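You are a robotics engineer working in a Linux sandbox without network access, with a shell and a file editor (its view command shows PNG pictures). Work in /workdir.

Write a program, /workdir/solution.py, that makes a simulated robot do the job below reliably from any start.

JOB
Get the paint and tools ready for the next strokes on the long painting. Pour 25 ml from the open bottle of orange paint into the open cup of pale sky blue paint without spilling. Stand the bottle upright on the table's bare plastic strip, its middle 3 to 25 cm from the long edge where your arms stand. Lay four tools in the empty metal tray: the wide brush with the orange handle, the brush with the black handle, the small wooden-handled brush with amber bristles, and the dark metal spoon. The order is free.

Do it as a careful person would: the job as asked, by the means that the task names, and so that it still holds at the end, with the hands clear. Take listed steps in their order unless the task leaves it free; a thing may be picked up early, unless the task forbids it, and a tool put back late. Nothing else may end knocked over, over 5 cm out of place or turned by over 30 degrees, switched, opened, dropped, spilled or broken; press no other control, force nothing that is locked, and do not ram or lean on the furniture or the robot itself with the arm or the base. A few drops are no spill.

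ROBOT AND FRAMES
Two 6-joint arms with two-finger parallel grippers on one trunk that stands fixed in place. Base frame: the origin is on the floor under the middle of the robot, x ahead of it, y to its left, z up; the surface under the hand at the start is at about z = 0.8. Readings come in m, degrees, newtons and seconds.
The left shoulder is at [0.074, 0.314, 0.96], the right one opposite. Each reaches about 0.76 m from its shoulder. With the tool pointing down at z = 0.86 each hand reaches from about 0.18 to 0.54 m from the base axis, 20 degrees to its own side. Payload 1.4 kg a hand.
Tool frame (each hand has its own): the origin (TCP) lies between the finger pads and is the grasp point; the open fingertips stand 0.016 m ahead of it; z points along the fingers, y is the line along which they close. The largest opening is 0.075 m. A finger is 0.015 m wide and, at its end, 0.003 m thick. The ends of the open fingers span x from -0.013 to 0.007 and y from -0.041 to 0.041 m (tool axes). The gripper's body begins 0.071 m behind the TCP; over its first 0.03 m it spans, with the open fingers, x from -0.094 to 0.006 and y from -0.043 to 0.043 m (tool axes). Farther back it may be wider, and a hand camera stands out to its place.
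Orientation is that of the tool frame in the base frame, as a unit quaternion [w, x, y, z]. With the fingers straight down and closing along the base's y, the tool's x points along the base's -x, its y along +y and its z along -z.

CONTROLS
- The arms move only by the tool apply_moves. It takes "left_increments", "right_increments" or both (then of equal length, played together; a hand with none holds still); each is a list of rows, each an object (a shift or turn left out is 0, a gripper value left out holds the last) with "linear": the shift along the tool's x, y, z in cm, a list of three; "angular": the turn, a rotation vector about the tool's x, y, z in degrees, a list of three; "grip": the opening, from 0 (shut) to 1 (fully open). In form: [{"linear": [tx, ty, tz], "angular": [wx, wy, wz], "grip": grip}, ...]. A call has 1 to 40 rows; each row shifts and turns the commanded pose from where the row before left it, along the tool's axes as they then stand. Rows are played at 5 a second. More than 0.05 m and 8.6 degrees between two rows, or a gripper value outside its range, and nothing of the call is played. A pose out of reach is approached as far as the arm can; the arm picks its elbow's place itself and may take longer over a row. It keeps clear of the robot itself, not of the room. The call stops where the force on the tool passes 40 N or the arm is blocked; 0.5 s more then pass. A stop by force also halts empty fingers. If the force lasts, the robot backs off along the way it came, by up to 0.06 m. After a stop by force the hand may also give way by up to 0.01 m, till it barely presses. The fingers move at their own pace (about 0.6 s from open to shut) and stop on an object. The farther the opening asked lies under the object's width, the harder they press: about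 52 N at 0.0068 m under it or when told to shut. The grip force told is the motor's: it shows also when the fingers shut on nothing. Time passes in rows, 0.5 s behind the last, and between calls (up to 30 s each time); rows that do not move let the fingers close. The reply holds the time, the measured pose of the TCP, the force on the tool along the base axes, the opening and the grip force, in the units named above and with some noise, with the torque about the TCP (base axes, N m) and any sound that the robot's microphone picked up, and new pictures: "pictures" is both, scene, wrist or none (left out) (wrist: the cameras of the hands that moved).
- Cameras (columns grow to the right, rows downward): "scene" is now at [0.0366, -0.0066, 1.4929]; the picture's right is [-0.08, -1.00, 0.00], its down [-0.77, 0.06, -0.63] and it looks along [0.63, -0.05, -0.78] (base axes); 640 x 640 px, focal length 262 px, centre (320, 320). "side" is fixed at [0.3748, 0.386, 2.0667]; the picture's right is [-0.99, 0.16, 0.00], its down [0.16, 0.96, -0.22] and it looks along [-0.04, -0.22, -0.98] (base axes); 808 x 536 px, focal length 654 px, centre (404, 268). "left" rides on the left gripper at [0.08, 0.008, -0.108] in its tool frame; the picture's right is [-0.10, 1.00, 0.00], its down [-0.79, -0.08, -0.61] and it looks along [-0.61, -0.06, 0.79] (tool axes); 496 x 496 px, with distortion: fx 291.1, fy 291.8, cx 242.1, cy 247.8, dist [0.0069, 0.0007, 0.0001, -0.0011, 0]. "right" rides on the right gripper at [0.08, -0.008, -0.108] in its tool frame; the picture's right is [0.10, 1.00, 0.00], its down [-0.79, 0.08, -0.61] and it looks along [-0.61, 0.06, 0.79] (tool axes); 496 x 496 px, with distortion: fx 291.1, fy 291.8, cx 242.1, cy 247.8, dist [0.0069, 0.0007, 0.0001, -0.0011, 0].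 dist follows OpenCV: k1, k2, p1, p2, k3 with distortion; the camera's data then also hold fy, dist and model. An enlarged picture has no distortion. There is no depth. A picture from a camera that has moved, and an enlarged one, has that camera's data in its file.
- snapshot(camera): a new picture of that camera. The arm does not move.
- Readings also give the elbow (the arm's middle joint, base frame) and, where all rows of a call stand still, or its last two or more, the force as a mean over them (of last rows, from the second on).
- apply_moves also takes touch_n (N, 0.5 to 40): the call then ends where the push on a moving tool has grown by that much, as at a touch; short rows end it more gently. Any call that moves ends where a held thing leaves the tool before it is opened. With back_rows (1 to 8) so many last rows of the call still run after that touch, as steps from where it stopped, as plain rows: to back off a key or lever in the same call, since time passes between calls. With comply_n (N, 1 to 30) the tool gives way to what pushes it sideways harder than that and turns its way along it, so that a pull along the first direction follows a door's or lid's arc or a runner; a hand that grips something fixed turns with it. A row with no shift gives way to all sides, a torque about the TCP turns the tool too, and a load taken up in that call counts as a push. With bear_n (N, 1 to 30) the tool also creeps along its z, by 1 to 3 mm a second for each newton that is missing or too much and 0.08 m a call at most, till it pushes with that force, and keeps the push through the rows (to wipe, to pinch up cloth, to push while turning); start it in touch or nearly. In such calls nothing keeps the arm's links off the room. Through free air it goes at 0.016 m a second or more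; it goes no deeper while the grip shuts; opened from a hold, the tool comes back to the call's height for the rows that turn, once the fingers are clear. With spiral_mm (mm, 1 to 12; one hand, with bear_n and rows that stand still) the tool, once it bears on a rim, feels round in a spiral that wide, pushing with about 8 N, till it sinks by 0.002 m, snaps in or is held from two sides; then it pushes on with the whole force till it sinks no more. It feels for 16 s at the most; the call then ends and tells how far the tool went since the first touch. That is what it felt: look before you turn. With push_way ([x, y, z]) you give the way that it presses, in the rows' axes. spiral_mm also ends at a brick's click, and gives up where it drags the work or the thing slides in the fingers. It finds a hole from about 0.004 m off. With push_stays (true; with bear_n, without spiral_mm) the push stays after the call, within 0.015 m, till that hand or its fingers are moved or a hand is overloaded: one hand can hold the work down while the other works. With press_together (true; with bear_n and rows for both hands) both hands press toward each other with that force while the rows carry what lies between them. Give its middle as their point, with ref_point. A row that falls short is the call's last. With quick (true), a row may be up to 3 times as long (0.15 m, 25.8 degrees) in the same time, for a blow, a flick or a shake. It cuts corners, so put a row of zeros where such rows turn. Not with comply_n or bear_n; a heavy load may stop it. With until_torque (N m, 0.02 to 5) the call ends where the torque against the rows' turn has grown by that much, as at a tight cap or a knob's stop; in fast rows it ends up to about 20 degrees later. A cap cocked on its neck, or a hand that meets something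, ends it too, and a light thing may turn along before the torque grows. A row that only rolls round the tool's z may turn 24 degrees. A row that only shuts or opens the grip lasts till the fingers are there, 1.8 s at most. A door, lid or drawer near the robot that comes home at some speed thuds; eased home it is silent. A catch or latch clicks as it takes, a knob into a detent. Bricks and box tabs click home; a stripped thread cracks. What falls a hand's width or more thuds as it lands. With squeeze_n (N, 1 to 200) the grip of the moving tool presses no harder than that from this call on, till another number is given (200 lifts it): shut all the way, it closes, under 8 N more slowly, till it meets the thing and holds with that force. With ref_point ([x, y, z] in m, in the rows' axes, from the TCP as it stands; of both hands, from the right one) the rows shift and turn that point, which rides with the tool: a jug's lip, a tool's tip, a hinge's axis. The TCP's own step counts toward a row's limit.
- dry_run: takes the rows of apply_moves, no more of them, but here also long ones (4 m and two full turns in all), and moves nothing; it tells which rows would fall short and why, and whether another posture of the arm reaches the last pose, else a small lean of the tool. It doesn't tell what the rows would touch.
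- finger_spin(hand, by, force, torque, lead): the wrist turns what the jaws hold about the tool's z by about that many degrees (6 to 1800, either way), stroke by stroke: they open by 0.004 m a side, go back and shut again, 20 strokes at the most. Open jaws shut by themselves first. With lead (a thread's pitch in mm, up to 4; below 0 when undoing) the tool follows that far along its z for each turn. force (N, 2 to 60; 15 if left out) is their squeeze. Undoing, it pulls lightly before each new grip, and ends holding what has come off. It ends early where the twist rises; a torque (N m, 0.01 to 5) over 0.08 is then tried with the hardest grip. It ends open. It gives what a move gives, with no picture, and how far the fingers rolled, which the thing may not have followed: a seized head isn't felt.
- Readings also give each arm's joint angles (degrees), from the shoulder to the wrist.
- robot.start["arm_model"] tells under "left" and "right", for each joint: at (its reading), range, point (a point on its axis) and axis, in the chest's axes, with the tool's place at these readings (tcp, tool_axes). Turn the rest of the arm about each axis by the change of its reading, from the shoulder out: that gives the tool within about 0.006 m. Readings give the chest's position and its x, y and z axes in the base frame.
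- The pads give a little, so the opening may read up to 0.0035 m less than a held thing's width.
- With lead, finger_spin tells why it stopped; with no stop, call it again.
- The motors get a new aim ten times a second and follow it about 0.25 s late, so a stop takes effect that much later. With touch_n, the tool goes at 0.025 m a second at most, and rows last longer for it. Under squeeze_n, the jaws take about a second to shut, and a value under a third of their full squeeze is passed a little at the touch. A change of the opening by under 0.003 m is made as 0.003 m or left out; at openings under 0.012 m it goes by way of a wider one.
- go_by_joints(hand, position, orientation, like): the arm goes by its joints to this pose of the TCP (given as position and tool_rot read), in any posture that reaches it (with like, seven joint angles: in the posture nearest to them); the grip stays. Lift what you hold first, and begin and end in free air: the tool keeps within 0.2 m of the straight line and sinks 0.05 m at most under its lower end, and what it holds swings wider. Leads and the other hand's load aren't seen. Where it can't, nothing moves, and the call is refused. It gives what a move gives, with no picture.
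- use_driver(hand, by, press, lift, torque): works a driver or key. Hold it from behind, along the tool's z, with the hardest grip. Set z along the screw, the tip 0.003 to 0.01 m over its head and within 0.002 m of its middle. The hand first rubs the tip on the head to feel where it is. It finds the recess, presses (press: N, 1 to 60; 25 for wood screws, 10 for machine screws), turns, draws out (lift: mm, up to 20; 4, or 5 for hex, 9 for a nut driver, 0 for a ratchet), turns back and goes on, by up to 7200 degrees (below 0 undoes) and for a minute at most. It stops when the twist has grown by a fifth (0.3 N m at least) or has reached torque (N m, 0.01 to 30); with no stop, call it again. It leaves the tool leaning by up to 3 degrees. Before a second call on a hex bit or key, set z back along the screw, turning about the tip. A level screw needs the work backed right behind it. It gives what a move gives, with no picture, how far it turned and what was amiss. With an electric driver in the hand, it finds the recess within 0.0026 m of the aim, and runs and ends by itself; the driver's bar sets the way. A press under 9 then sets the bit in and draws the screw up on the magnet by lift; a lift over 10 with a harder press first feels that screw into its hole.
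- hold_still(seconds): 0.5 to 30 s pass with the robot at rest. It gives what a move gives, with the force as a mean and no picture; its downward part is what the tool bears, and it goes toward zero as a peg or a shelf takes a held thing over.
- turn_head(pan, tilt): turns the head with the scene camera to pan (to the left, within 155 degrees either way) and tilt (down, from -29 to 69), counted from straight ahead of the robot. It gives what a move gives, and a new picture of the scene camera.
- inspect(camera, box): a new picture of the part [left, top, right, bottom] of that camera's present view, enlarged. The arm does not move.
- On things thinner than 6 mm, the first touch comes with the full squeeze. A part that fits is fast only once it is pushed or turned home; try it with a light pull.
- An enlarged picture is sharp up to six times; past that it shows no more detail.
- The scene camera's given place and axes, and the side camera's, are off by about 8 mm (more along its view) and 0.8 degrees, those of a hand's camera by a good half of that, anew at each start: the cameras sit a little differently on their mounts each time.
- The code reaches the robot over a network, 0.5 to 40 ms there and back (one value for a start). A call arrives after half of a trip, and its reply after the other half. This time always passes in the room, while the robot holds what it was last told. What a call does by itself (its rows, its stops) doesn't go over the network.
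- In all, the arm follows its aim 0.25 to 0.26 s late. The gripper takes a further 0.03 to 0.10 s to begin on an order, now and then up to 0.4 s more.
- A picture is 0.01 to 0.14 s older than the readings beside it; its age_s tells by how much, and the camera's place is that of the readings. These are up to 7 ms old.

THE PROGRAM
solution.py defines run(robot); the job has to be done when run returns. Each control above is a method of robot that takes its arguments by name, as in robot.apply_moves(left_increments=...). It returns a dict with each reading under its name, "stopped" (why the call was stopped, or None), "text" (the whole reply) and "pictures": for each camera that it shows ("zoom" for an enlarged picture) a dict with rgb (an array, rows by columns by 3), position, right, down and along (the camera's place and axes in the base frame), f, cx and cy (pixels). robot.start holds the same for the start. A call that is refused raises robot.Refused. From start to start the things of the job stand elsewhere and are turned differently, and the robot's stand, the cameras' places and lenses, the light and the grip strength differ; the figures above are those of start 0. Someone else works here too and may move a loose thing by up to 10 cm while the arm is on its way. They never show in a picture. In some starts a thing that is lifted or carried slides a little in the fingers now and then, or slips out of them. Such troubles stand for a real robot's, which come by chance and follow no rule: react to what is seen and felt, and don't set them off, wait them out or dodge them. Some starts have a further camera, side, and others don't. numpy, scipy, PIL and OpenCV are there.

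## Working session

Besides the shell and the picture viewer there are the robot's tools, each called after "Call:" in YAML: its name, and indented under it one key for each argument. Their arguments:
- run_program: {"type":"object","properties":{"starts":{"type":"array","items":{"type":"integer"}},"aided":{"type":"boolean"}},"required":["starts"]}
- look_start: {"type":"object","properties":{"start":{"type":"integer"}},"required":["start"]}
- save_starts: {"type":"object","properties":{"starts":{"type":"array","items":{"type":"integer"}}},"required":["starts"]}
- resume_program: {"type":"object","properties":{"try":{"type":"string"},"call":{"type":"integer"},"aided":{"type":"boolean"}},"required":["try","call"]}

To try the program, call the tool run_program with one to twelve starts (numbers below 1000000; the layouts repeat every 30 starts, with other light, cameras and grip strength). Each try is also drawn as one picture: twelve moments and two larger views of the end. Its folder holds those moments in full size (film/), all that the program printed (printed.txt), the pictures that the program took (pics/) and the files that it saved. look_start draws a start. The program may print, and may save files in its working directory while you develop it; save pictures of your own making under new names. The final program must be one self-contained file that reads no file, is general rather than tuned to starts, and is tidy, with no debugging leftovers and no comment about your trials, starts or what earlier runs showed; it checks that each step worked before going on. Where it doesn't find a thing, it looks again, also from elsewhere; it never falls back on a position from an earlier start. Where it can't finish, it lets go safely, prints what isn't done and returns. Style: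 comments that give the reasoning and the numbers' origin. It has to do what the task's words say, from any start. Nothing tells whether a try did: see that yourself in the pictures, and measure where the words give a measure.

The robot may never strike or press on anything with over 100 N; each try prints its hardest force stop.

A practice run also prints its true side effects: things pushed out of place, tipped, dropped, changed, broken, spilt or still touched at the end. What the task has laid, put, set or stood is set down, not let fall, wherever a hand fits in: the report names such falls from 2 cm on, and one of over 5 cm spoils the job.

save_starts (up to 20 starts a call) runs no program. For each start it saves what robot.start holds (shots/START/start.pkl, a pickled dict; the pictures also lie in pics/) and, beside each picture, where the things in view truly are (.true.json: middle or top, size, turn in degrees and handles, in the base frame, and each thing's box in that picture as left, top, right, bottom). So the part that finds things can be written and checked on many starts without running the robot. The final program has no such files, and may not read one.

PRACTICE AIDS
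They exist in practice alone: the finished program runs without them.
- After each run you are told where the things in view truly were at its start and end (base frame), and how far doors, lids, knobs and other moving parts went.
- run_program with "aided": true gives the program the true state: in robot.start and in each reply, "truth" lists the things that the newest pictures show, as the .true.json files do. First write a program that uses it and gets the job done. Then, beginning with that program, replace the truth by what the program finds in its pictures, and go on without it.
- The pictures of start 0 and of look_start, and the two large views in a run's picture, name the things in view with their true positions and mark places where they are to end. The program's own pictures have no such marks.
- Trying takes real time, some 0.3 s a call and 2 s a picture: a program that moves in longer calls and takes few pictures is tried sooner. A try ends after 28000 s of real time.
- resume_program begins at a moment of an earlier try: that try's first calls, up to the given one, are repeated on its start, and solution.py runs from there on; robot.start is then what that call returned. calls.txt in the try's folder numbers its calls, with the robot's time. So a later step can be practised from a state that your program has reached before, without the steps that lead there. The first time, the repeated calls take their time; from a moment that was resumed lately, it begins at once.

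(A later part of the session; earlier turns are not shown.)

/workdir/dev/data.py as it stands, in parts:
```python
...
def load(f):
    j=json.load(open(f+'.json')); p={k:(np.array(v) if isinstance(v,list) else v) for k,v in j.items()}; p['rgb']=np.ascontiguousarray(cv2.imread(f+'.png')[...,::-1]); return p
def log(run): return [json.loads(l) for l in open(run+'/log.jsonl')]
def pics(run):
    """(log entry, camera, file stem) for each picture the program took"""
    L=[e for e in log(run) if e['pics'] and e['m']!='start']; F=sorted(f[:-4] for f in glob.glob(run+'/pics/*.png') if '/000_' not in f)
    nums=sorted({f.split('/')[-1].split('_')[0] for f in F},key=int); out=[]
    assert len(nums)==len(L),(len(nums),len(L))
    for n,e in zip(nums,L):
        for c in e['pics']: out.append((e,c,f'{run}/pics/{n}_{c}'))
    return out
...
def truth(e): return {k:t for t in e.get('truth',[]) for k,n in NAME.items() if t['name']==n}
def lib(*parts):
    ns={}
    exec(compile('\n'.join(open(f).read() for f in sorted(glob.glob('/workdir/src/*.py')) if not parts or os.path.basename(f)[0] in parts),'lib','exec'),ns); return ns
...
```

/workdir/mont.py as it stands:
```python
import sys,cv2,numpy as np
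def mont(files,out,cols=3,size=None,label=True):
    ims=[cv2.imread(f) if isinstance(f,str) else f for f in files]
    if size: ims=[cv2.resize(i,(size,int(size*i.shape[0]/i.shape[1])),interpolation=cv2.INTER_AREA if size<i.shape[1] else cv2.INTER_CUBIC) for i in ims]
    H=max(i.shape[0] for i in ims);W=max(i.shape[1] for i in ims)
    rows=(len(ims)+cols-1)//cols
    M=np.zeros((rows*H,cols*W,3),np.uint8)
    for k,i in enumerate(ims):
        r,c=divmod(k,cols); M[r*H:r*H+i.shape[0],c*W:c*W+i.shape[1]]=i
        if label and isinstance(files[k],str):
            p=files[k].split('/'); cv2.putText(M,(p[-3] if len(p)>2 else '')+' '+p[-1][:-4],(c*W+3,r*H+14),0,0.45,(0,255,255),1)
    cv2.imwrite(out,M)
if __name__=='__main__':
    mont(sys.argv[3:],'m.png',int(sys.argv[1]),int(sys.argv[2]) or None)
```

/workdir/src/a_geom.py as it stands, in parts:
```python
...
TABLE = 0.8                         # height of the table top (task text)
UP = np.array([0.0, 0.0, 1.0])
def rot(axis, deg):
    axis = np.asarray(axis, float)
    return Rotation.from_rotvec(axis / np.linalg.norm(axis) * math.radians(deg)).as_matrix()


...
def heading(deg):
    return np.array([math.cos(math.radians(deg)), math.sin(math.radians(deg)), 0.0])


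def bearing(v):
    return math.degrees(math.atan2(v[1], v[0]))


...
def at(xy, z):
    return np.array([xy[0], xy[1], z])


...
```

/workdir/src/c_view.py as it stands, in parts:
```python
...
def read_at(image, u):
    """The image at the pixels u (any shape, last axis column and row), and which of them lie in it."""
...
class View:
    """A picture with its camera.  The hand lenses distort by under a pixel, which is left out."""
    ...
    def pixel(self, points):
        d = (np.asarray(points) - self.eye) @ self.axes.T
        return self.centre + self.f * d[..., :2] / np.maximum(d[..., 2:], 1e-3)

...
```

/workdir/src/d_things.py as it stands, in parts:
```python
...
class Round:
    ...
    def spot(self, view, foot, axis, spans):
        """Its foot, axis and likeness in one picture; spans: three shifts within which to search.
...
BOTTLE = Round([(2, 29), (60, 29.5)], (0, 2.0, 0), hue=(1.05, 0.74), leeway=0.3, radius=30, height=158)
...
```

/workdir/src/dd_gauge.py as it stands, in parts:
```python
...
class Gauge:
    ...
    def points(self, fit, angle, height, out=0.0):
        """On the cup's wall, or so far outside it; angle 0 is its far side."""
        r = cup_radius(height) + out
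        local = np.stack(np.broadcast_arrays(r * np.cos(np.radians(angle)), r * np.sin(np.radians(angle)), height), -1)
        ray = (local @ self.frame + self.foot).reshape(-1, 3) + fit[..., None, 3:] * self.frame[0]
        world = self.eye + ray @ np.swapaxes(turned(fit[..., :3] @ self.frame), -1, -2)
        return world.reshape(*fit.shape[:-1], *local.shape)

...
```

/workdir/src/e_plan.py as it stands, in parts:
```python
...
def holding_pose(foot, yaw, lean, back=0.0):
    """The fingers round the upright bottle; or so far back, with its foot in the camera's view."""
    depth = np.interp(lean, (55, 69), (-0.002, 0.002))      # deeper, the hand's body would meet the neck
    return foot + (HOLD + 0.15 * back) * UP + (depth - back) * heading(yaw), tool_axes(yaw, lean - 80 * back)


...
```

```bash
cd /workdir; ls runs/020_start3 runs/020_start3/pics | head -40; cat runs/020_start3/notes.txt; cat dev/data.py dev/log.py
```

```text
runs/020_start3:
calls.txt
film
film.png
log.jsonl
notes.txt
pics
printed.txt
solution.py

runs/020_start3/pics:
000_left.json
000_left.png
000_right.json
000_right.png
000_scene.json
000_scene.png
000_side.json
000_side.png
006_scene.json
006_scene.png
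007_zoom.json
007_zoom.png
008_zoom.json
008_zoom.png
009_zoom.json
009_zoom.png
010_zoom.json
010_zoom.png
014_left.json
014_left.png
018_left.json
018_left.png
025_left.json
025_left.png
027_left.json
027_left.png
033_left.json
033_left.png
038_zoom.json
{0: np.float32(0.92), 1: 0.93, 2: 0.97, 3: 0.94, 4: 0.92, 5: 0.87, 6: 0.83} [0.398 0.456] [0.5269 0.2736] [0.5179 0.169 ] [0.525, 0.261, 0.879] [0.52, 0.16, 0.847]
look 0.1 shift [ 4.3547 -9.8686  6.8948] axis [-0.1002 -2.4657] 0.9539 [0.525, 0.261, 0.879] 0
look 0.045 shift [-1.3374 -2.9277 -0.5176] axis [-0.0647 -1.3127] 0.9535 [0.525, 0.261, 0.879] 0
look 0.0 shift [ 0.9053 -1.0947 -8.0146] axis [-0.0436 -0.6307] 0.954 [0.525, 0.261, 0.879] 0
grip 0.0583 [0.525, 0.263, 0.879] 0
lift 0.0583 [0.526, 0.264, 0.918] 1
offset [  0.0061 -13.1473   6.3773]
plan -13.2412 69 -91.9282 20
align 40 offset [  0.0061 -13.1473   6.3773] shift [2.3575 0.1951 2.5344] axis [-0.026  -0.6449  0.7638] [-0.0277 -0.6484  0.7608] 0.8704 cup (array([0.51959845, 0.17179963]), 0.8215906599479132) [0.519, 0.212, 0.971] 38
align 52 offset [ -2.4814 -13.6179   3.6046] shift [-1.2235 -0.2961 -0.9286] axis [-0.0176 -0.7762  0.6303] [-0.0289 -0.7881  0.6149] 0.7554 cup (array([0.51764252, 0.17022783]), 0.9461950685786384) [0.515, 0.22, 0.952] 50
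gauge 0.8514 [-1.0, -4.628571428571421, 2.9285714285714426, 0.005999999999999997] [0.5179259781568529, 0.1690025726301175] 0.064 0.99963015
55.7 64.0 read 63.8 61 h 64.5 0.99 ml 1.8 flow 0.00
56.5 64.5 read 64.0 61 h 64.5 0.99 ml 1.8 flow 0.00
57.2 65.0 read 64.6 62 h 64.5 0.99 ml 1.8 flow 0.00
58.0 65.5 read 64.9 62 h 64.6 0.99 ml 2.1 flow 0.14
58.8 66.0 read 65.4 63 h 64.6 0.99 ml 2.1 flow 0.19
59.6 66.5 read 65.7 63 h 64.7 0.99 ml 2.5 flow 0.27
60.4 67.0 read 66.7 64 h 64.6 0.99 ml 2.1 flow 0.04
61.1 67.5 read 67.1 64 h 64.7 0.99 ml 2.5 flow 0.09
61.9 68.0 read 67.4 65 h 64.2 0.99 ml 0.7 flow -0.67
62.7 68.9 read 68.2 66 h 64.6 0.99 ml 2.1 flow -0.23
63.5 69.4 read 69.1 66 h 64.6 0.99 ml 2.1 flow 0.04
64.2 69.9 read 69.1 67 h 64.6 0.99 ml 2.1 flow 0.57
65.0 70.4 read 69.9 67 h 64.7 0.99 ml 2.5 flow 0.14
65.8 70.9 read 70.3 68 h 64.7 0.99 ml 2.5 flow 0.19
66.5 71.4 read 70.9 68 h 64.7 0.99 ml 2.5 flow 0.14
67.3 71.9 read 70.9 68 h 64.8 0.99 ml 2.9 flow 0.14
68.1 72.4 read 71.7 69 h 64.6 0.99 ml 2.1 flow -0.10
68.8 72.9 read 72.1 69 h 64.7 0.99 ml 2.5 flow -0.10
69.6 73.4 read 72.7 70 h 64.7 0.99 ml 2.5 flow -0.10
70.4 73.9 read 73.2 71 h 64.6 0.99 ml 2.1 flow -0.01
71.1 74.4 read 73.7 71 h 64.7 0.99 ml 2.5 flow -0.05
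71.9 74.9 read 74.2 72 h 64.8 0.99 ml 2.9 flow 0.19
72.7 75.4 read 74.5 72 h 64.7 0.99 ml 2.5 flow 0.18
73.5 75.9 read 74.9 72 h 64.7 0.99 ml 2.5 flow -0.04
74.2 76.4 read 75.4 73 h 64.8 0.99 ml 2.9 flow -0.01
75.0 76.9 read 75.7 73 h 64.5 0.99 ml 1.8 flow -0.24
75.8 77.4 read 76.1 73 h 65.0 0.99 ml 3.6 flow 0.28
76.5 77.9 read 76.8 74 h 65.0 0.99 ml 3.6 flow 0.51
77.3 78.4 read 77.3 75 h 65.2 0.99 ml 4.3 flow 1.00
78.1 78.8 read 77.9 75 h 65.4 0.99 ml 5.0 flow 0.66
78.9 79.3 read 78.0 75 h 65.9 1.00 ml 6.8 flow 1.31
79.6 79.6 read 78.6 76 h 66.3 0.99 ml 8.3 flow 1.78
80.4 79.7 read 78.6 76 h 66.8 0.99 ml 10.1 flow 2.19
81.2 79.7 read 78.6 76 h 67.3 0.99 ml 11.9 flow 2.22
81.9 79.6 read 78.6 76 h 67.8 1.00 ml 13.7 flow 2.37
82.7 79.5 read 78.6 76 h 68.0 0.99 ml 14.5 flow 1.97
83.5 79.5 read 78.6 76 h 68.3 1.00 ml 15.6 flow 1.52
84.3 79.7 read 78.6 76 h 68.6 1.00 ml 16.7 flow 1.24
85.0 80.0 read 78.6 76 h 68.8 1.00 ml 17.4 flow 1.29
85.8 80.3 read 79.4 77 h 69.1 0.99 ml 18.5 flow 1.27
86.6 80.5 read 79.5 77 h 69.9 0.99 ml 21.5 flow 2.04
87.3 80.1 read 79.4 77 h 70.2 1.00 ml 22.6 flow 2.42
88.1 79.6 read 79.1 77 h 70.5 1.00 ml 23.8 flow 2.21
after 89.1 25.6316
after 90.6 26.0075
after 93.2 26.3837
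after 96.8 26.7601
stand 0.256 [0.396 0.295] -20.8526 {'name': 'bare front strip', 'top': [0.41, 0.031, 0.8], 'size': [1.16, 0.25], 'yaw': -90.0}
over [0.393, 0.296, 0.921] 3
down True [3.031  0.3119 0.8227] [  0.   0. -14.] [0.396, 0.297, 0.881] 5
open [8.331  1.1119 9.6227] [0.403, 0.294, 0.879] 0
back [0.403, 0.294, 0.879] 0
{0: np.float32(0.92), 1: 0.88, 2: 0.31, 3: 0.94, 4: 0.92, 5: 0.87, 6: 0.83} [0.4048 0.3053] None
import sys,json,glob,os,numpy as np,cv2
sys.path[:0]=['/workdir','/workdir/dev']
from mont import mont
np.set_printoptions(precision=4,suppress=True,linewidth=200)
def load(f):
    j=json.load(open(f+'.json')); p={k:(np.array(v) if isinstance(v,list) else v) for k,v in j.items()}; p['rgb']=np.ascontiguousarray(cv2.imread(f+'.png')[...,::-1]); return p
def log(run): return [json.loads(l) for l in open(run+'/log.jsonl')]
def pics(run):
    """(log entry, camera, file stem) for each picture the program took"""
    L=[e for e in log(run) if e['pics'] and e['m']!='start']; F=sorted(f[:-4] for f in glob.glob(run+'/pics/*.png') if '/000_' not in f)
    nums=sorted({f.split('/')[-1].split('_')[0] for f in F},key=int); out=[]
    assert len(nums)==len(L),(len(nums),len(L))
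    for n,e in zip(nums,L):
        for c in e['pics']: out.append((e,c,f'{run}/pics/{n}_{c}'))
    return out
NAME=dict(bottle='orange squeeze bottle',cup='sky blue paint cup',wide='wide orange brush',black='black mop brush',small='small amber brush',spoon='old spoon',tray='metal drip tray',cap='orange nozzle cap',strip='bare front strip')
def truth(e): return {k:t for t in e.get('truth',[]) for k,n in NAME.items() if t['name']==n}
def lib(*parts):
    ns={}
    exec(compile('\n'.join(open(f).read() for f in sorted(glob.glob('/workdir/src/*.py')) if not parts or os.path.basename(f)[0] in parts),'lib','exec'),ns); return ns
def show(ims,cols,size=None): mont([np.ascontiguousarray(np.clip(i,0,255).astype('u1')[...,::-1]) if i.ndim==3 else cv2.cvtColor(np.clip(i,0,255).astype('u1'),cv2.COLOR_GRAY2BGR) for i in ims],'/workdir/m.png',cols,size)

# ---- development only
import json as _json, time as _time
class Logged:
    def __init__(s,robot):
        s._r=robot; s.start=robot.start; s.Refused=robot.Refused; s.n=0; s.tag=''; s.f=open('log.jsonl','w'); s.last=robot.start; s._w('start',{},robot.start)
    def _w(s,m,k,r):
        d={'n':s.n,'m':m,'tag':s.tag,'k':{a:b for a,b in k.items() if 'incre' not in a},'pics':list(r.get('pictures',{}))}
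        d.update({a:b for a,b in r.items() if a not in ('pictures','text','arm_model')})
        s.f.write(_json.dumps(d,default=lambda o:o.tolist())+'\n'); s.f.flush()
    def __getattr__(s,m):
        def call(**k):
            r=getattr(s._r,m)(**k); s.n+=1; s._w(m,k,r); s.last={**s.last,**r}; return r
        return call
    def truth(s,name):
        return next((t for t in s.last.get('truth',[]) if name in t['name']),None)
```

```bash
cd /workdir; for s in 17 10; do echo == $s; cut -c1-170 runs/020_start$s/notes.txt | awk 'NR<=11 || /after|stand|over|down|open|back/ {print; next} {printf "%s|%s|%s|%s  ", $2,$5,$7,$10} END{print ""}'; done; cat runs/020_start3/printed.txt | tail -20
```

```text
== 17
{0: np.float32(0.94), 1: 0.9, 2: 0.87, 3: 0.92, 4: 0.84, 5: 0.89, 6: 0.82} [0.394 0.552] [0.3808 0.4544] [0.4868 0.3389] [0.38, 0.447, 0.879] [0.488, 0.333, 0.847]
look 0.1 shift [ 5.5379 -0.292   4.393 ] axis [-0.0322 -0.8822] 0.9333 [0.38, 0.447, 0.879] 0
look 0.045 shift [-3.6915  0.8831 -0.6961] axis [-0.1314 -2.3469] 0.9167 [0.38, 0.447, 0.879] 0
look 0.0 shift [-1.4242 -1.2706 -0.5086] axis [-0.1563 -2.3331] 0.8728 [0.38, 0.447, 0.879] 0
grip 0.0571 [0.378, 0.448, 0.879] 0
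lift 0.0571 [0.378, 0.448, 0.917] 1
offset [0.8666 1.7342 3.6969]
plan 45.6968 69 -75.1521 20
align 40 offset [0.8666 1.7342 3.6969] shift [ 3.2821 10.1518  9.8984] axis [ 0.1593 -0.5843  0.7957] [ 0.1584 -0.6207  0.7679] 0.6711 cup (array([0.48645077, 0.3389764 ]
align 52 offset [ -2.4884 -11.2888  -8.3995] shift [-5.5426 -2.9625 -5.8539] axis [ 0.2078 -0.7414  0.6381] [ 0.1998 -0.7615  0.6166] 0.8027 cup (array([0.4866513 , 0.338
gauge 0.9971 [-0.14285714285714324, -7.799999999999995, 2.9857142857142995, 0.0025714285714285683] [0.4868069274146113, 0.33894388092542155] 0.0608 0.80526334
64.0|59|60.7|-0.3  64.9|60|60.6|-0.7  65.8|61|60.7|-0.3  66.7|62|60.8|0.0  67.6|63|60.7|-0.3  68.5|64|60.7|-0.3  69.4|65|60.7|-0.3  70.3|66|60.8|0.0  70.8|66|60.2|-2.1  71.3|66|60.2|-2.1  71.8|67|60.2|-2.1  72.3|67|60.2|-2.1  72.8|68|60.1|-2.4  73.3|68|60.2|-2.1  73.8|69|60.2|-2.1  74.3|69|60.3|-1.7  74.8|69|60.1|-2.4  75.3|70|60.2|-2.1  75.8|71|60.2|-2.1  76.3|71|60.2|-2.1  76.8|71|60.1|-2.4  77.3|72|60.1|-2.4  77.8|72|60.2|-2.1  78.3|73|60.6|-0.7  78.8|74|60.2|-2.1  79.3|74|60.1|-2.4  79.8|75|60.8|0.0  80.3|75|60.5|-1.0  80.8|76|60.9|0.3  81.3|76|61.2|1.4  81.8|76|61.6|2.8  82.0|76|62.1|4.5  82.2|77|62.5|6.0  82.2|77|63.3|8.8  82.1|77|63.6|9.8  82.0|77|64.1|11.6  81.9|77|64.7|13.8  81.9|77|65.0|14.9  81.8|77|65.4|16.3  81.9|77|66.0|18.5  81.8|77|66.3|19.5  81.6|77|66.5|20.3  81.6|77|66.5|20.3  81.8|77|66.7|21.0  82.1|77|66.8|21.4  82.4|77|66.9|21.7  82.7|78|67.2|22.8  82.8|78|67.3|23.2  82.8|78|67.3|23.2  83.0|78|67.5|23.9  83.2|78|68.0|25.8  after 102.8 27.5954
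after 104.4 27.9644
after 107.0 26.8583
after 110.6 26.8583
stand 0.256 [0.396 0.445] 33.3425 {'name': 'bare front strip', 'top': [0.41, 0.131, 0.8], 'size': [1.16, 0.25], 'yaw': -90.0}
over [0.389, 0.439, 0.918] 0
down True [5.0292 2.5007 0.2031] [  0.   0. -18.] [0.396, 0.443, 0.88] 1
open [6.6292 3.4007 3.4031] [0.397, 0.442, 0.879] 0
back [0.397, 0.442, 0.879] 0
np.float32(0.93),|2:|3:|0.84,  
== 10
{0: np.float32(0.91), 1: 0.9, 2: 0.97, 3: 0.93, 4: 0.91, 5: 0.85, 6: 0.78} [0.454 0.476] [0.5428 0.3279] [0.5185 0.2067] [0.535, 0.343, 0.879] [0.514, 0.222, 0.847]
look 0.1 shift [ 0.484  12.7103 -2.2638] axis [0.0069 0.216 ] 0.9387 [0.535, 0.343, 0.879] 0
look 0.045 shift [ 0.6898 -0.5916  0.3906] axis [-0.0413 -1.0045] 0.9466 [0.535, 0.343, 0.879] 0
look 0.0 shift [-2.062   0.4798  1.2418] axis [-0.0255 -0.4695] 0.9461 [0.535, 0.343, 0.879] 0
grip 0.0578 [0.535, 0.34, 0.879] 0
lift 0.0578 [0.537, 0.34, 0.92] 0
offset [ 2.578  11.8994 -1.8732]
plan -6.6916 62 -88.2678 20
align 40 offset [ 2.578  11.8994 -1.8732] shift [4.4541 4.631  6.2828] axis [ 0.0127 -0.6392  0.769 ] [ 0.0115 -0.6423  0.7664] 0.7794 cup (array([0.51883001, 0.20662844]
align 52 offset [-1.9647  7.0221 -8.3601] shift [ 1.7267 -2.4262  0.2334] axis [ 0.0154 -0.7933  0.6086] [ 0.0212 -0.7864  0.6173] 0.819 cup (array([0.51810204, 0.2071673
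gauge 0.6934 [-4.142857142857142, 1.028571428571441, 3.7000000000000153, 0.005999999999999997] [0.5184826431274417, 0.20666713333129957] 0.0607 0.83843726
64.0|64|60.7|0.0  64.9|65|60.8|0.3  65.8|66|60.7|0.0  66.7|66|60.8|0.3  67.6|67|60.8|0.3  68.5|68|60.8|0.3  69.4|69|60.8|0.3  70.3|70|60.8|0.3  70.8|70|60.8|0.3  71.3|71|60.8|0.3  71.8|71|60.8|0.3  72.3|71|60.8|0.3  72.8|72|60.7|0.0  73.3|73|60.7|0.0  73.8|73|60.8|0.3  74.3|74|60.8|0.3  74.8|74|60.8|0.3  75.3|74|61.0|1.0  75.8|75|62.1|4.9  75.9|75|62.2|5.2  75.8|75|61.7|3.5  76.3|75|61.9|4.2  76.8|76|62.3|5.6  77.3|76|62.3|5.6  77.7|77|62.4|6.0  78.2|77|62.8|7.4  78.7|77|63.4|9.5  78.9|78|64.4|13.0  78.5|78|64.8|14.5  78.1|78|65.1|15.6  77.9|78|65.8|18.1  77.8|78|66.0|18.8  77.7|78|64.1|12.0  78.2|78|64.1|12.0  78.7|78|64.4|13.0  79.2|78|67.0|22.4  after 83.8 25.368
after 85.3 25.0012
after 88.0 24.6347
after 91.5 24.2685
stand 0.308 [0.508 0.345] 5.7359 {'name': 'bare front strip', 'top': [0.46, 0.081, 0.8], 'size': [1.16, 0.25], 'yaw': -90.0}
over [0.497, 0.343, 0.916] 1
down True [3.8    0.7    1.7732] [  0.   0. -18.] [0.501, 0.344, 0.88] 2
open [6.9    1.1    6.1732] [0.503, 0.345, 0.879] 0
back [0.503, 0.345, 0.879] 0
np.float32(0.91),|2:|3:|0.91,  
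```

```bash
cd /workdir; cat /tmp/v1.py; cat > /tmp/k1.py <<'E'
from data import *
import ast,re
L=lib(); ims=[]
for run in sys.argv[1:]:
    g=[l for l in open(run+'/notes.txt') if l.startswith('gauge')][0]; a=re.findall(r'\[.*?\]',g); fit=np.array(ast.literal_eval(a[0])); cup=np.array(ast.literal_eval(a[1]))
    P=[(e,c,f) for e,c,f in pics(run) if e['tag'] in('pour','after')]
    v0=L['View'](load([f for e,c,f in pics(run) if e['tag']=='obs'][0])); G=L['Gauge'](v0.eye,cup); G.fit=fit
    cols=[]
    for e,c,f in P:
        v=L['View'](load(f)); u=v.pixel(G.points(fit,np.linspace(-70,70,28),np.arange(0.08,0.052,-0.0001)[:,None])); cols.append(np.pad(L['read_at'](v.rgb,u)[0],((0,0),(0,2),(0,0))))
    im=np.hstack(cols); im=np.pad(im,((0,4),(0,max(0,1900-im.shape[1])),(0,0)))[:,:1900]; ims.append(im)
cv2.imwrite('m.png',np.vstack(ims)[...,::-1])
E
./py /tmp/k1.py runs/020_start3 runs/020_start17 runs/020_start10
```

```text
from data import *
import sys
run=sys.argv[1]; P=pics(run)
F=[f+'.png' for e,c,f in P if e['tag'].split(' ')[0] in sys.argv[2].split(',')]
mont(F,'m.png',int(sys.argv[3]),int(sys.argv[4]))
```

View /workdir/m.png

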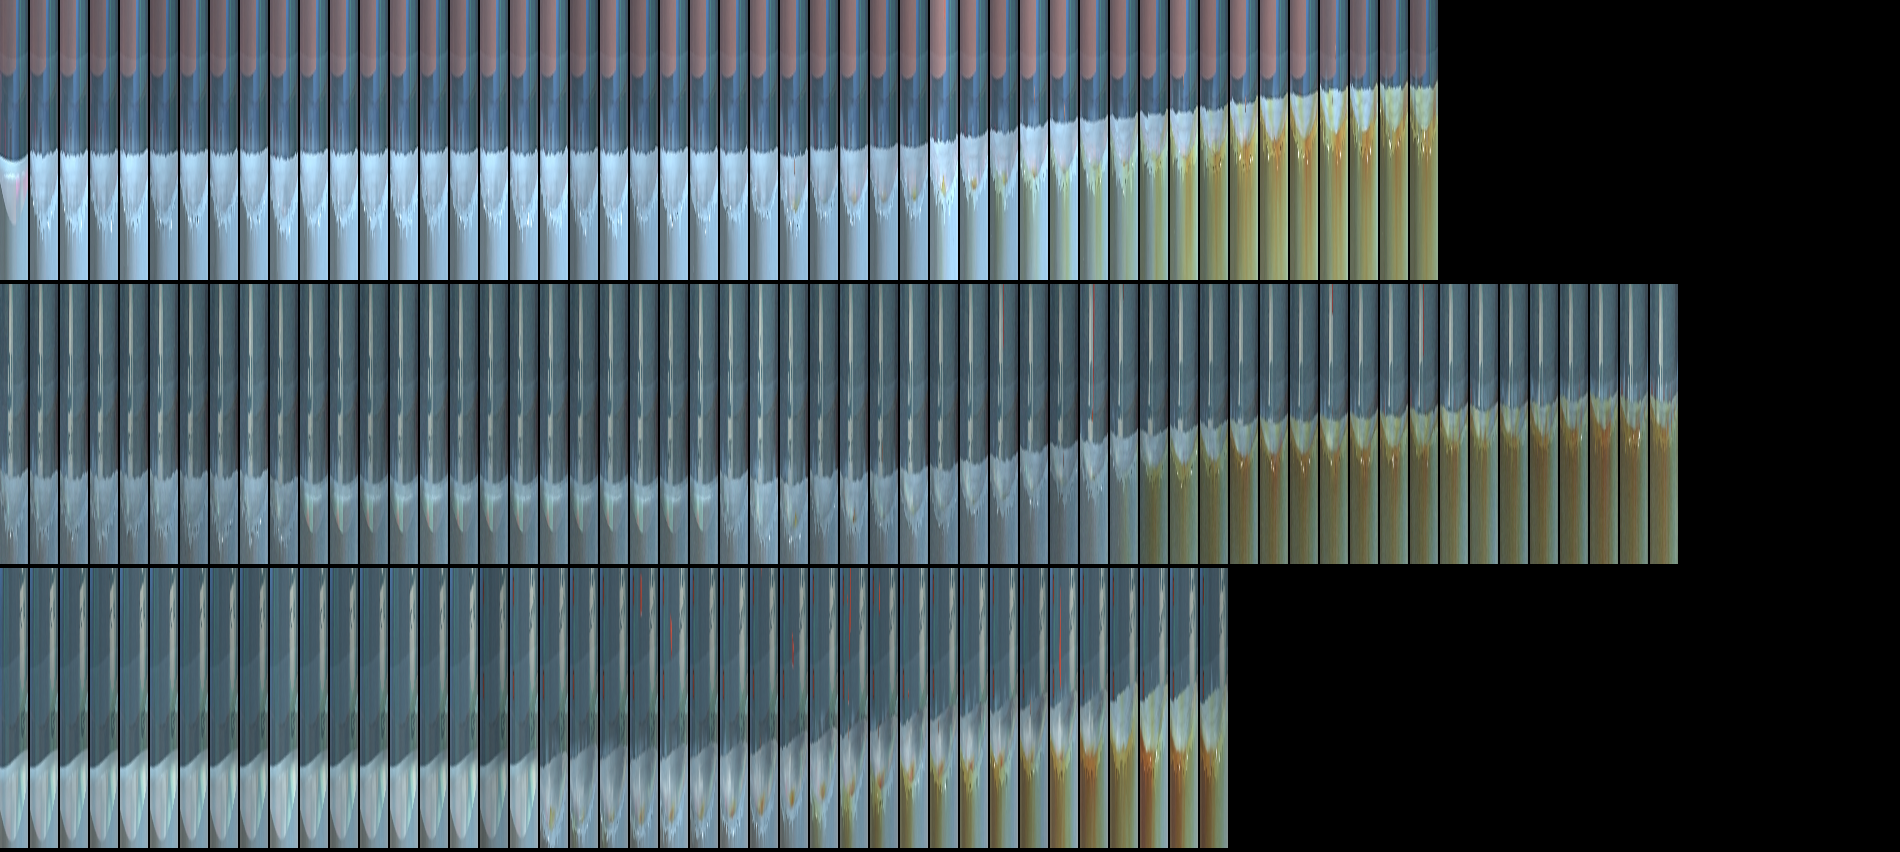

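```bash
cd /workdir; cat > /tmp/v2.py <<'E'
from data import *
F=[]
for run in sys.argv[1:]:
    P=pics(run); g=lambda t:[f+'.png' for e,c,f in P if e['tag'].split(' ')[0]==t]
    F+=[g('obs')[0],g('obs')[1],g('pour')[-6],g('after')[-1],g('cup1')[0]]
mont(F,'m.png',5,380)
E
./py /tmp/v2.py runs/020_start3 runs/020_start17 runs/020_start10
```

```text
(no output)
```

View /workdir/m.png

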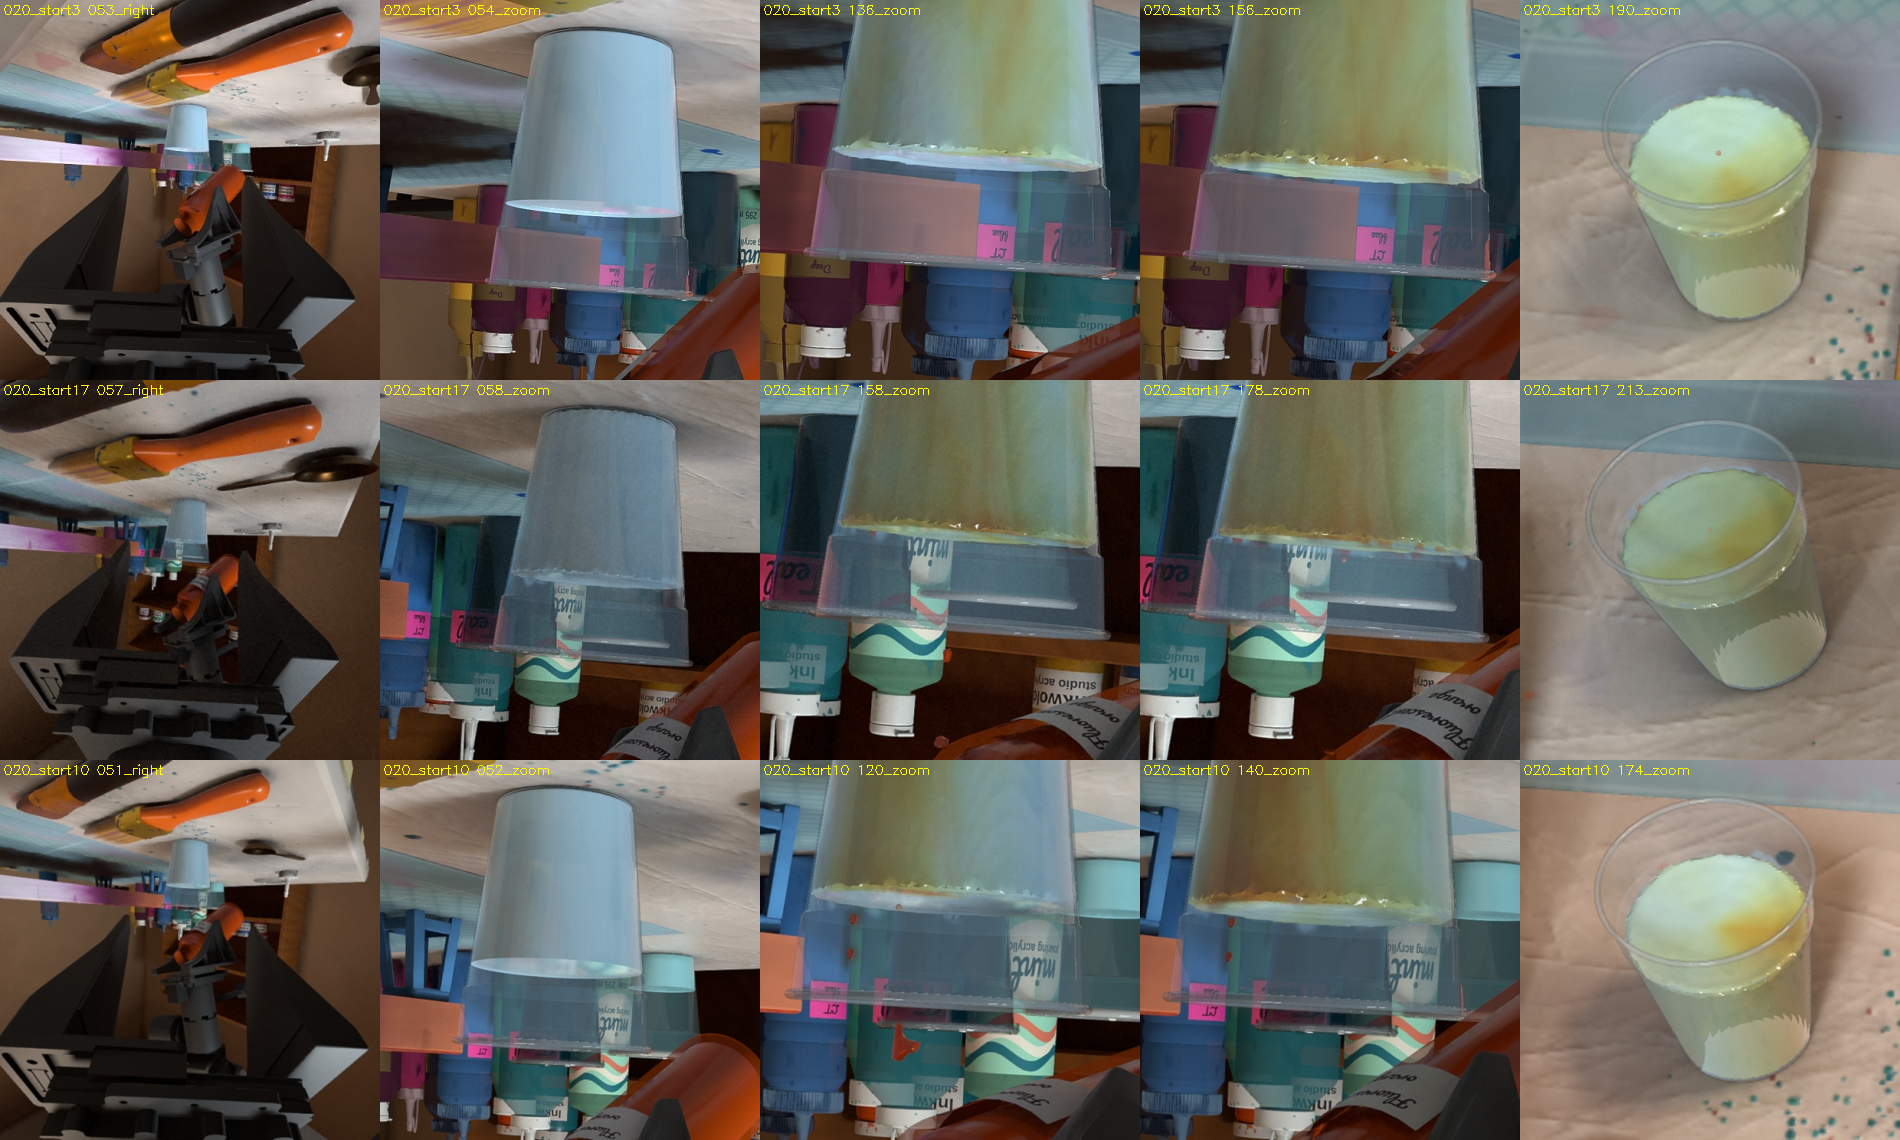

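```bash
cd /workdir; cat > /tmp/l1.py <<'E'
from data import *
L=lib(); globals().update({k:L[k] for k in 'UP rot heading holding_pose Rotation bearing'.split()})
for run in sys.argv[1:]:
    E=log(run); al=[e for e in E if e['tag'].startswith('align')][0]['tag'].split(); way,lean=float(al[2]),float(al[4])
    p0,R0=holding_pose(np.zeros(3),0,lean); axis_h=UP@R0; cup=truth(E[0])['cup']['centre']; R=None; out=[]
    for e in E:
        if 'left_tool_rot' in e: w,x,y,z=e['left_tool_rot']; R=Rotation.from_quat([x,y,z,w]).as_matrix(); p=np.array(e['left_position'])
        t=truth(e)
        if e['tag'] in('pour',) and 'bottle' in t:
            b=t['bottle']; a=R@axis_h; h=heading(bearing(a)); tl=np.radians(b['tilt']); ax=h*np.sin(tl)+UP*np.cos(tl); dn=h*np.cos(tl)-UP*np.sin(tl)
            lip=np.array(b['centre'])+0.079*ax+0.018*dn-np.array([cup[0],cup[1],0.894]); out.append((b['tilt'],b.get('yaw'),*(lip@rot(UP,way)*1000).round(0)))
    print(run,way,out[0],out[len(out)//2],out[-1],sep='\n   ')
E
./py /tmp/l1.py runs/020_start3 runs/020_start17 runs/020_start10 runs/019_start{3,17,10}; cat > /tmp/v3.py <<'E'
from data import *
run=sys.argv[1]; P=pics(run); F=[f+'.png' for e,c,f in P if e['tag']=='pour']
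mont(F[int(sys.argv[2])::int(sys.argv[3])][:15],'m.png',5,380)
E
./py /tmp/v3.py runs/020_start10 17 1
```

```text
runs/020_start3
   -91.9
   (59, 43.0, np.float64(14.0), np.float64(-6.0), np.float64(73.0))
   (72, 28.0, np.float64(16.0), np.float64(-6.0), np.float64(55.0))
   (63, 38.0, np.float64(18.0), np.float64(-6.0), np.float64(60.0))
runs/020_start17
   -75.2
   (58, 11.0, np.float64(14.0), np.float64(-4.0), np.float64(75.0))
   (74, 12.0, np.float64(16.0), np.float64(-5.0), np.float64(50.0))
   (64, 11.0, np.float64(17.0), np.float64(-3.0), np.float64(58.0))
runs/020_start10
   -88.3
   (62, 7.0, np.float64(16.0), np.float64(-3.0), np.float64(70.0))
   (75, 5.0, np.float64(20.0), np.float64(-3.0), np.float64(50.0))
   (65, 7.0, np.float64(21.0), np.float64(-2.0), np.float64(57.0))Traceback (most recent call last):
  File "/tmp/l1.py", line 12, in <module>
    print(run,way,out[0],out[len(out)//2],out[-1],sep='\n   ')
                  ~~~^^^
IndexError: list index out of range
```

View /workdir/m.png

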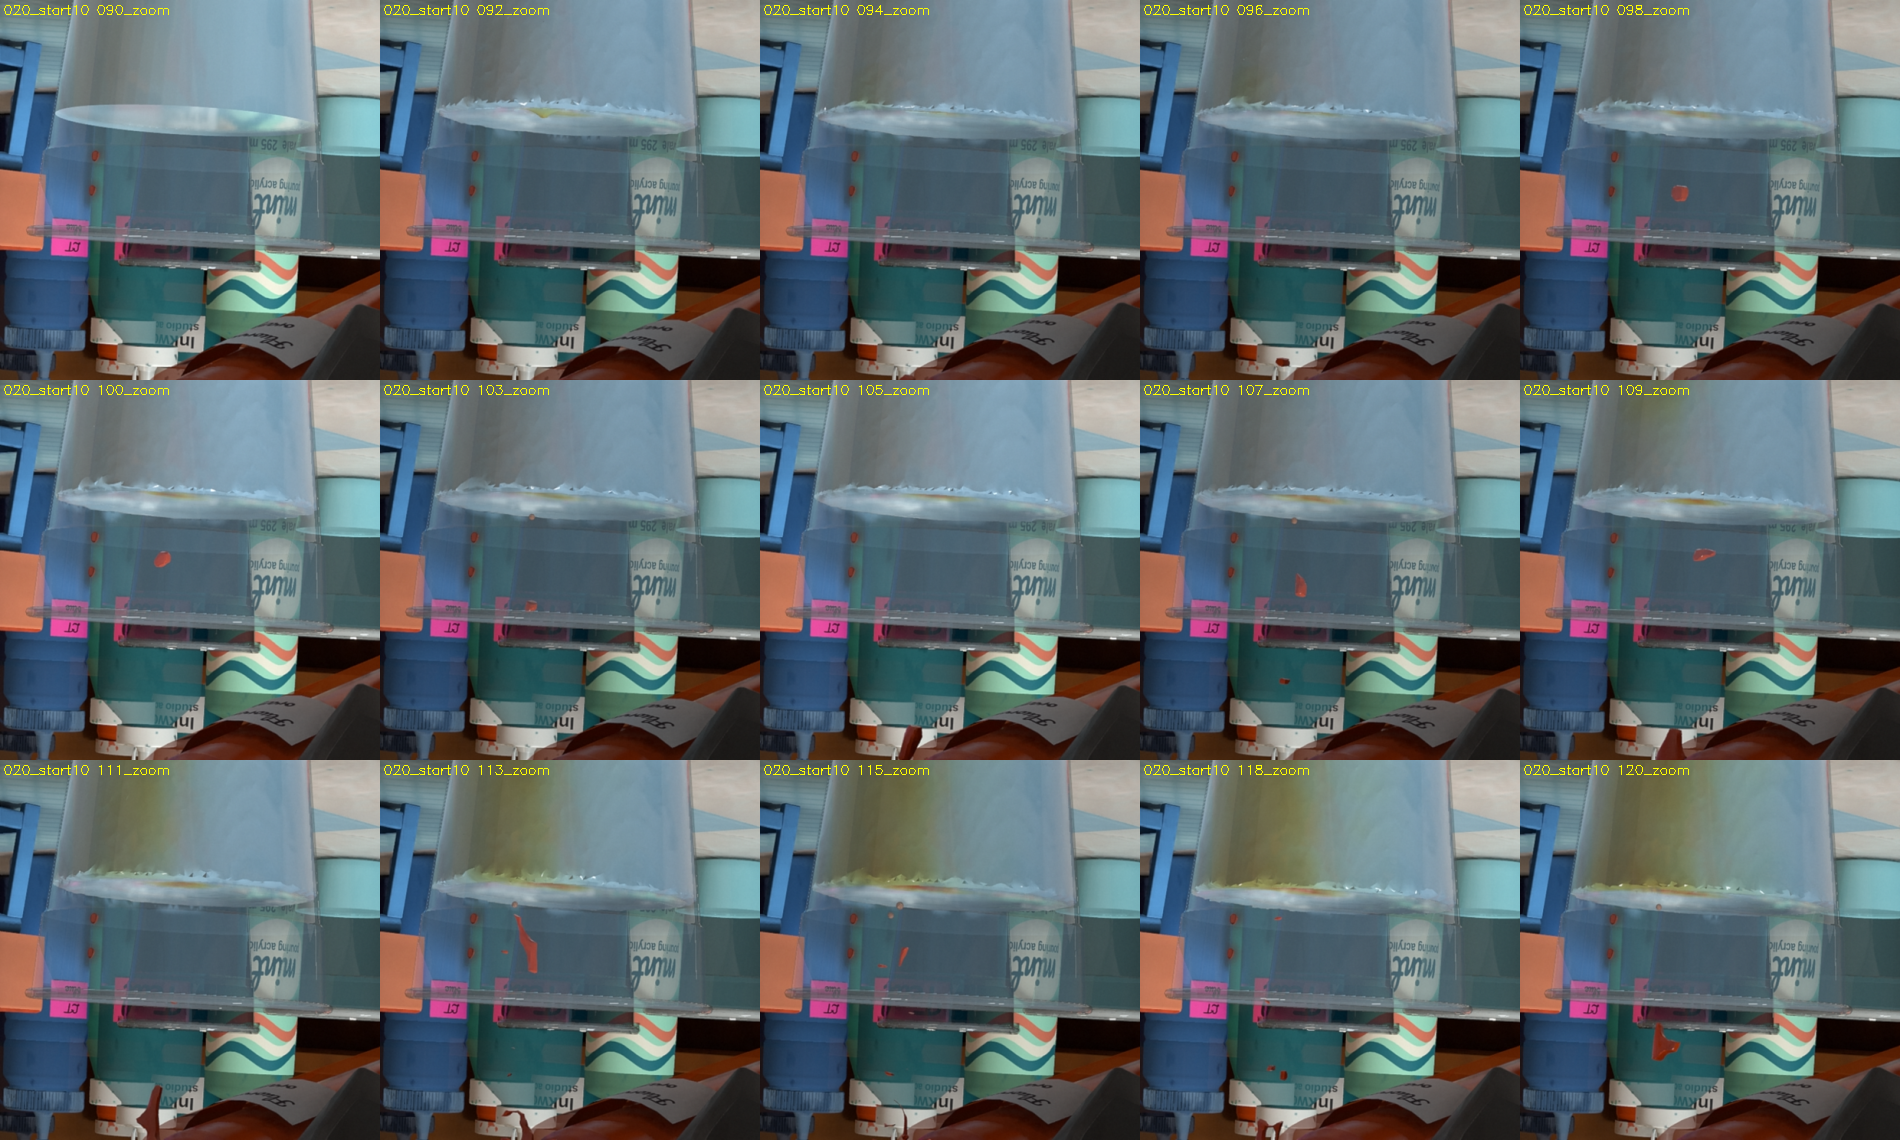

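```bash
cd /workdir; cat > /tmp/b1.py <<'E'
from data import *
L=lib(); globals().update({k:L[k] for k in 'UP rot heading holding_pose Rotation bearing View BOTTLE at TABLE read_at climb'.split()})
ims=[]
for run in sys.argv[1:]:
    P=pics(run)
    for tag in ('look 0.100','back'):
        e,c,f=[x for x in P if x[0]['tag']==tag][0]; v=View(load(f)); t=truth(e)['bottle']
        foot,ax,s=BOTTLE.spot(v,at(t['centre'],TABLE),UP,np.eye(3)*0.025)
        to=v.eye-foot; b=bearing(to); a=np.radians(b+np.linspace(-75,75,200)); z=np.arange(0.135,-0.008,-0.0002)[:,None,None]
        pts=foot+0.029*np.stack([np.cos(a),np.sin(a),0*a],-1)+z*ax
        im=read_at(v.rgb,v.pixel(pts))[0].astype('f')*1.5
        for k in range(0,136,10): im[int((0.135-k/1000)/0.0002),:12]=255
        ims.append(im); print(run,tag,s,np.linalg.norm(to))
cv2.imwrite('m.png',np.hstack(ims).clip(0,255).astype('u1')[...,::-1])
E
./py /tmp/b1.py runs/020_start3 runs/020_start17 runs/020_start10
```

```text
runs/020_start3 look 0.100 0.954338529516014 0.24703214744470678
runs/020_start3 back 0.9329507517945788 0.263277923307782
runs/020_start17 look 0.100 0.9325326512264072 0.24747328602056654
runs/020_start17 back 0.9671058800154132 0.2591644416412696
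runs/020_start10 look 0.100 0.9395217203036863 0.25467457093289747
runs/020_start10 back 0.8870091864189211 0.25518255910201293
```

View /workdir/m.png

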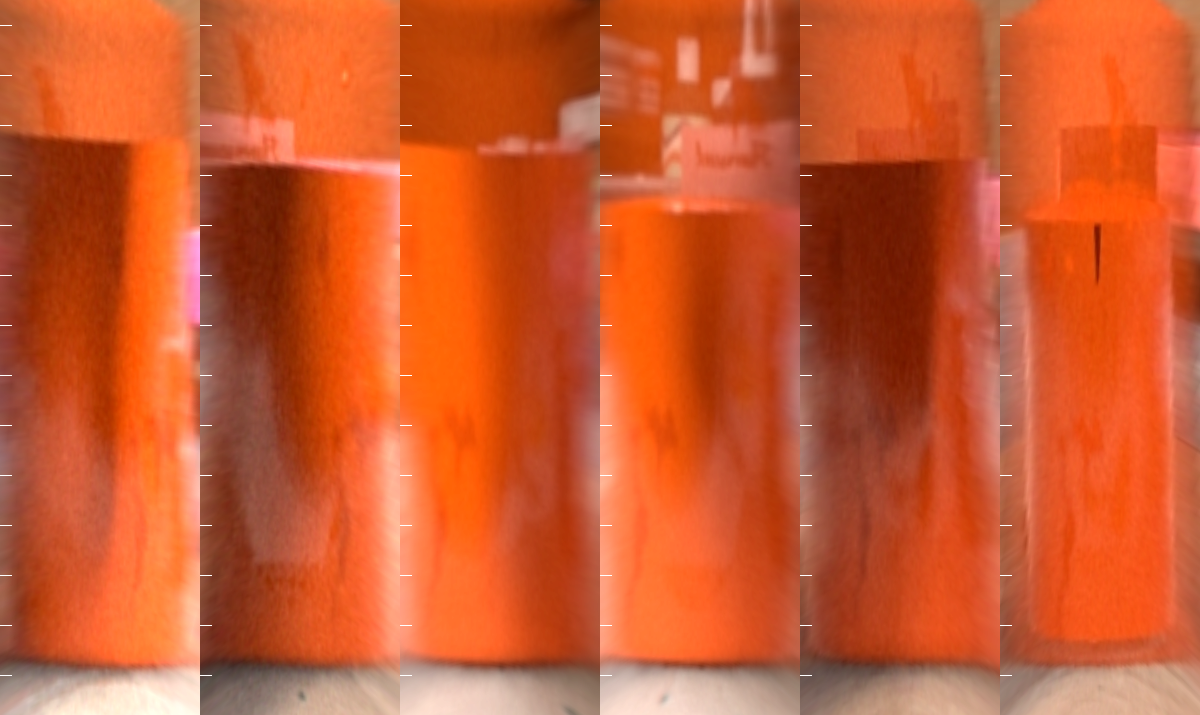

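```bash
cd /workdir; cat > /tmp/b2.py <<'E'
from data import *
ims=[]
for run in sys.argv[1:]:
    P=pics(run)
    for tag in ('look 0.100','back'):
        e,c,f=[x for x in P if x[0]['tag']==tag][0]; im=cv2.imread(f+'.png')[10:310,170:320]; ims.append(cv2.resize(im,None,fx=2.1,fy=2.1,interpolation=cv2.INTER_CUBIC))
cv2.imwrite('m.png',np.hstack(ims))
E
./py /tmp/b2.py runs/020_start3 runs/020_start17 runs/020_start10
```

```text
(no output)
```

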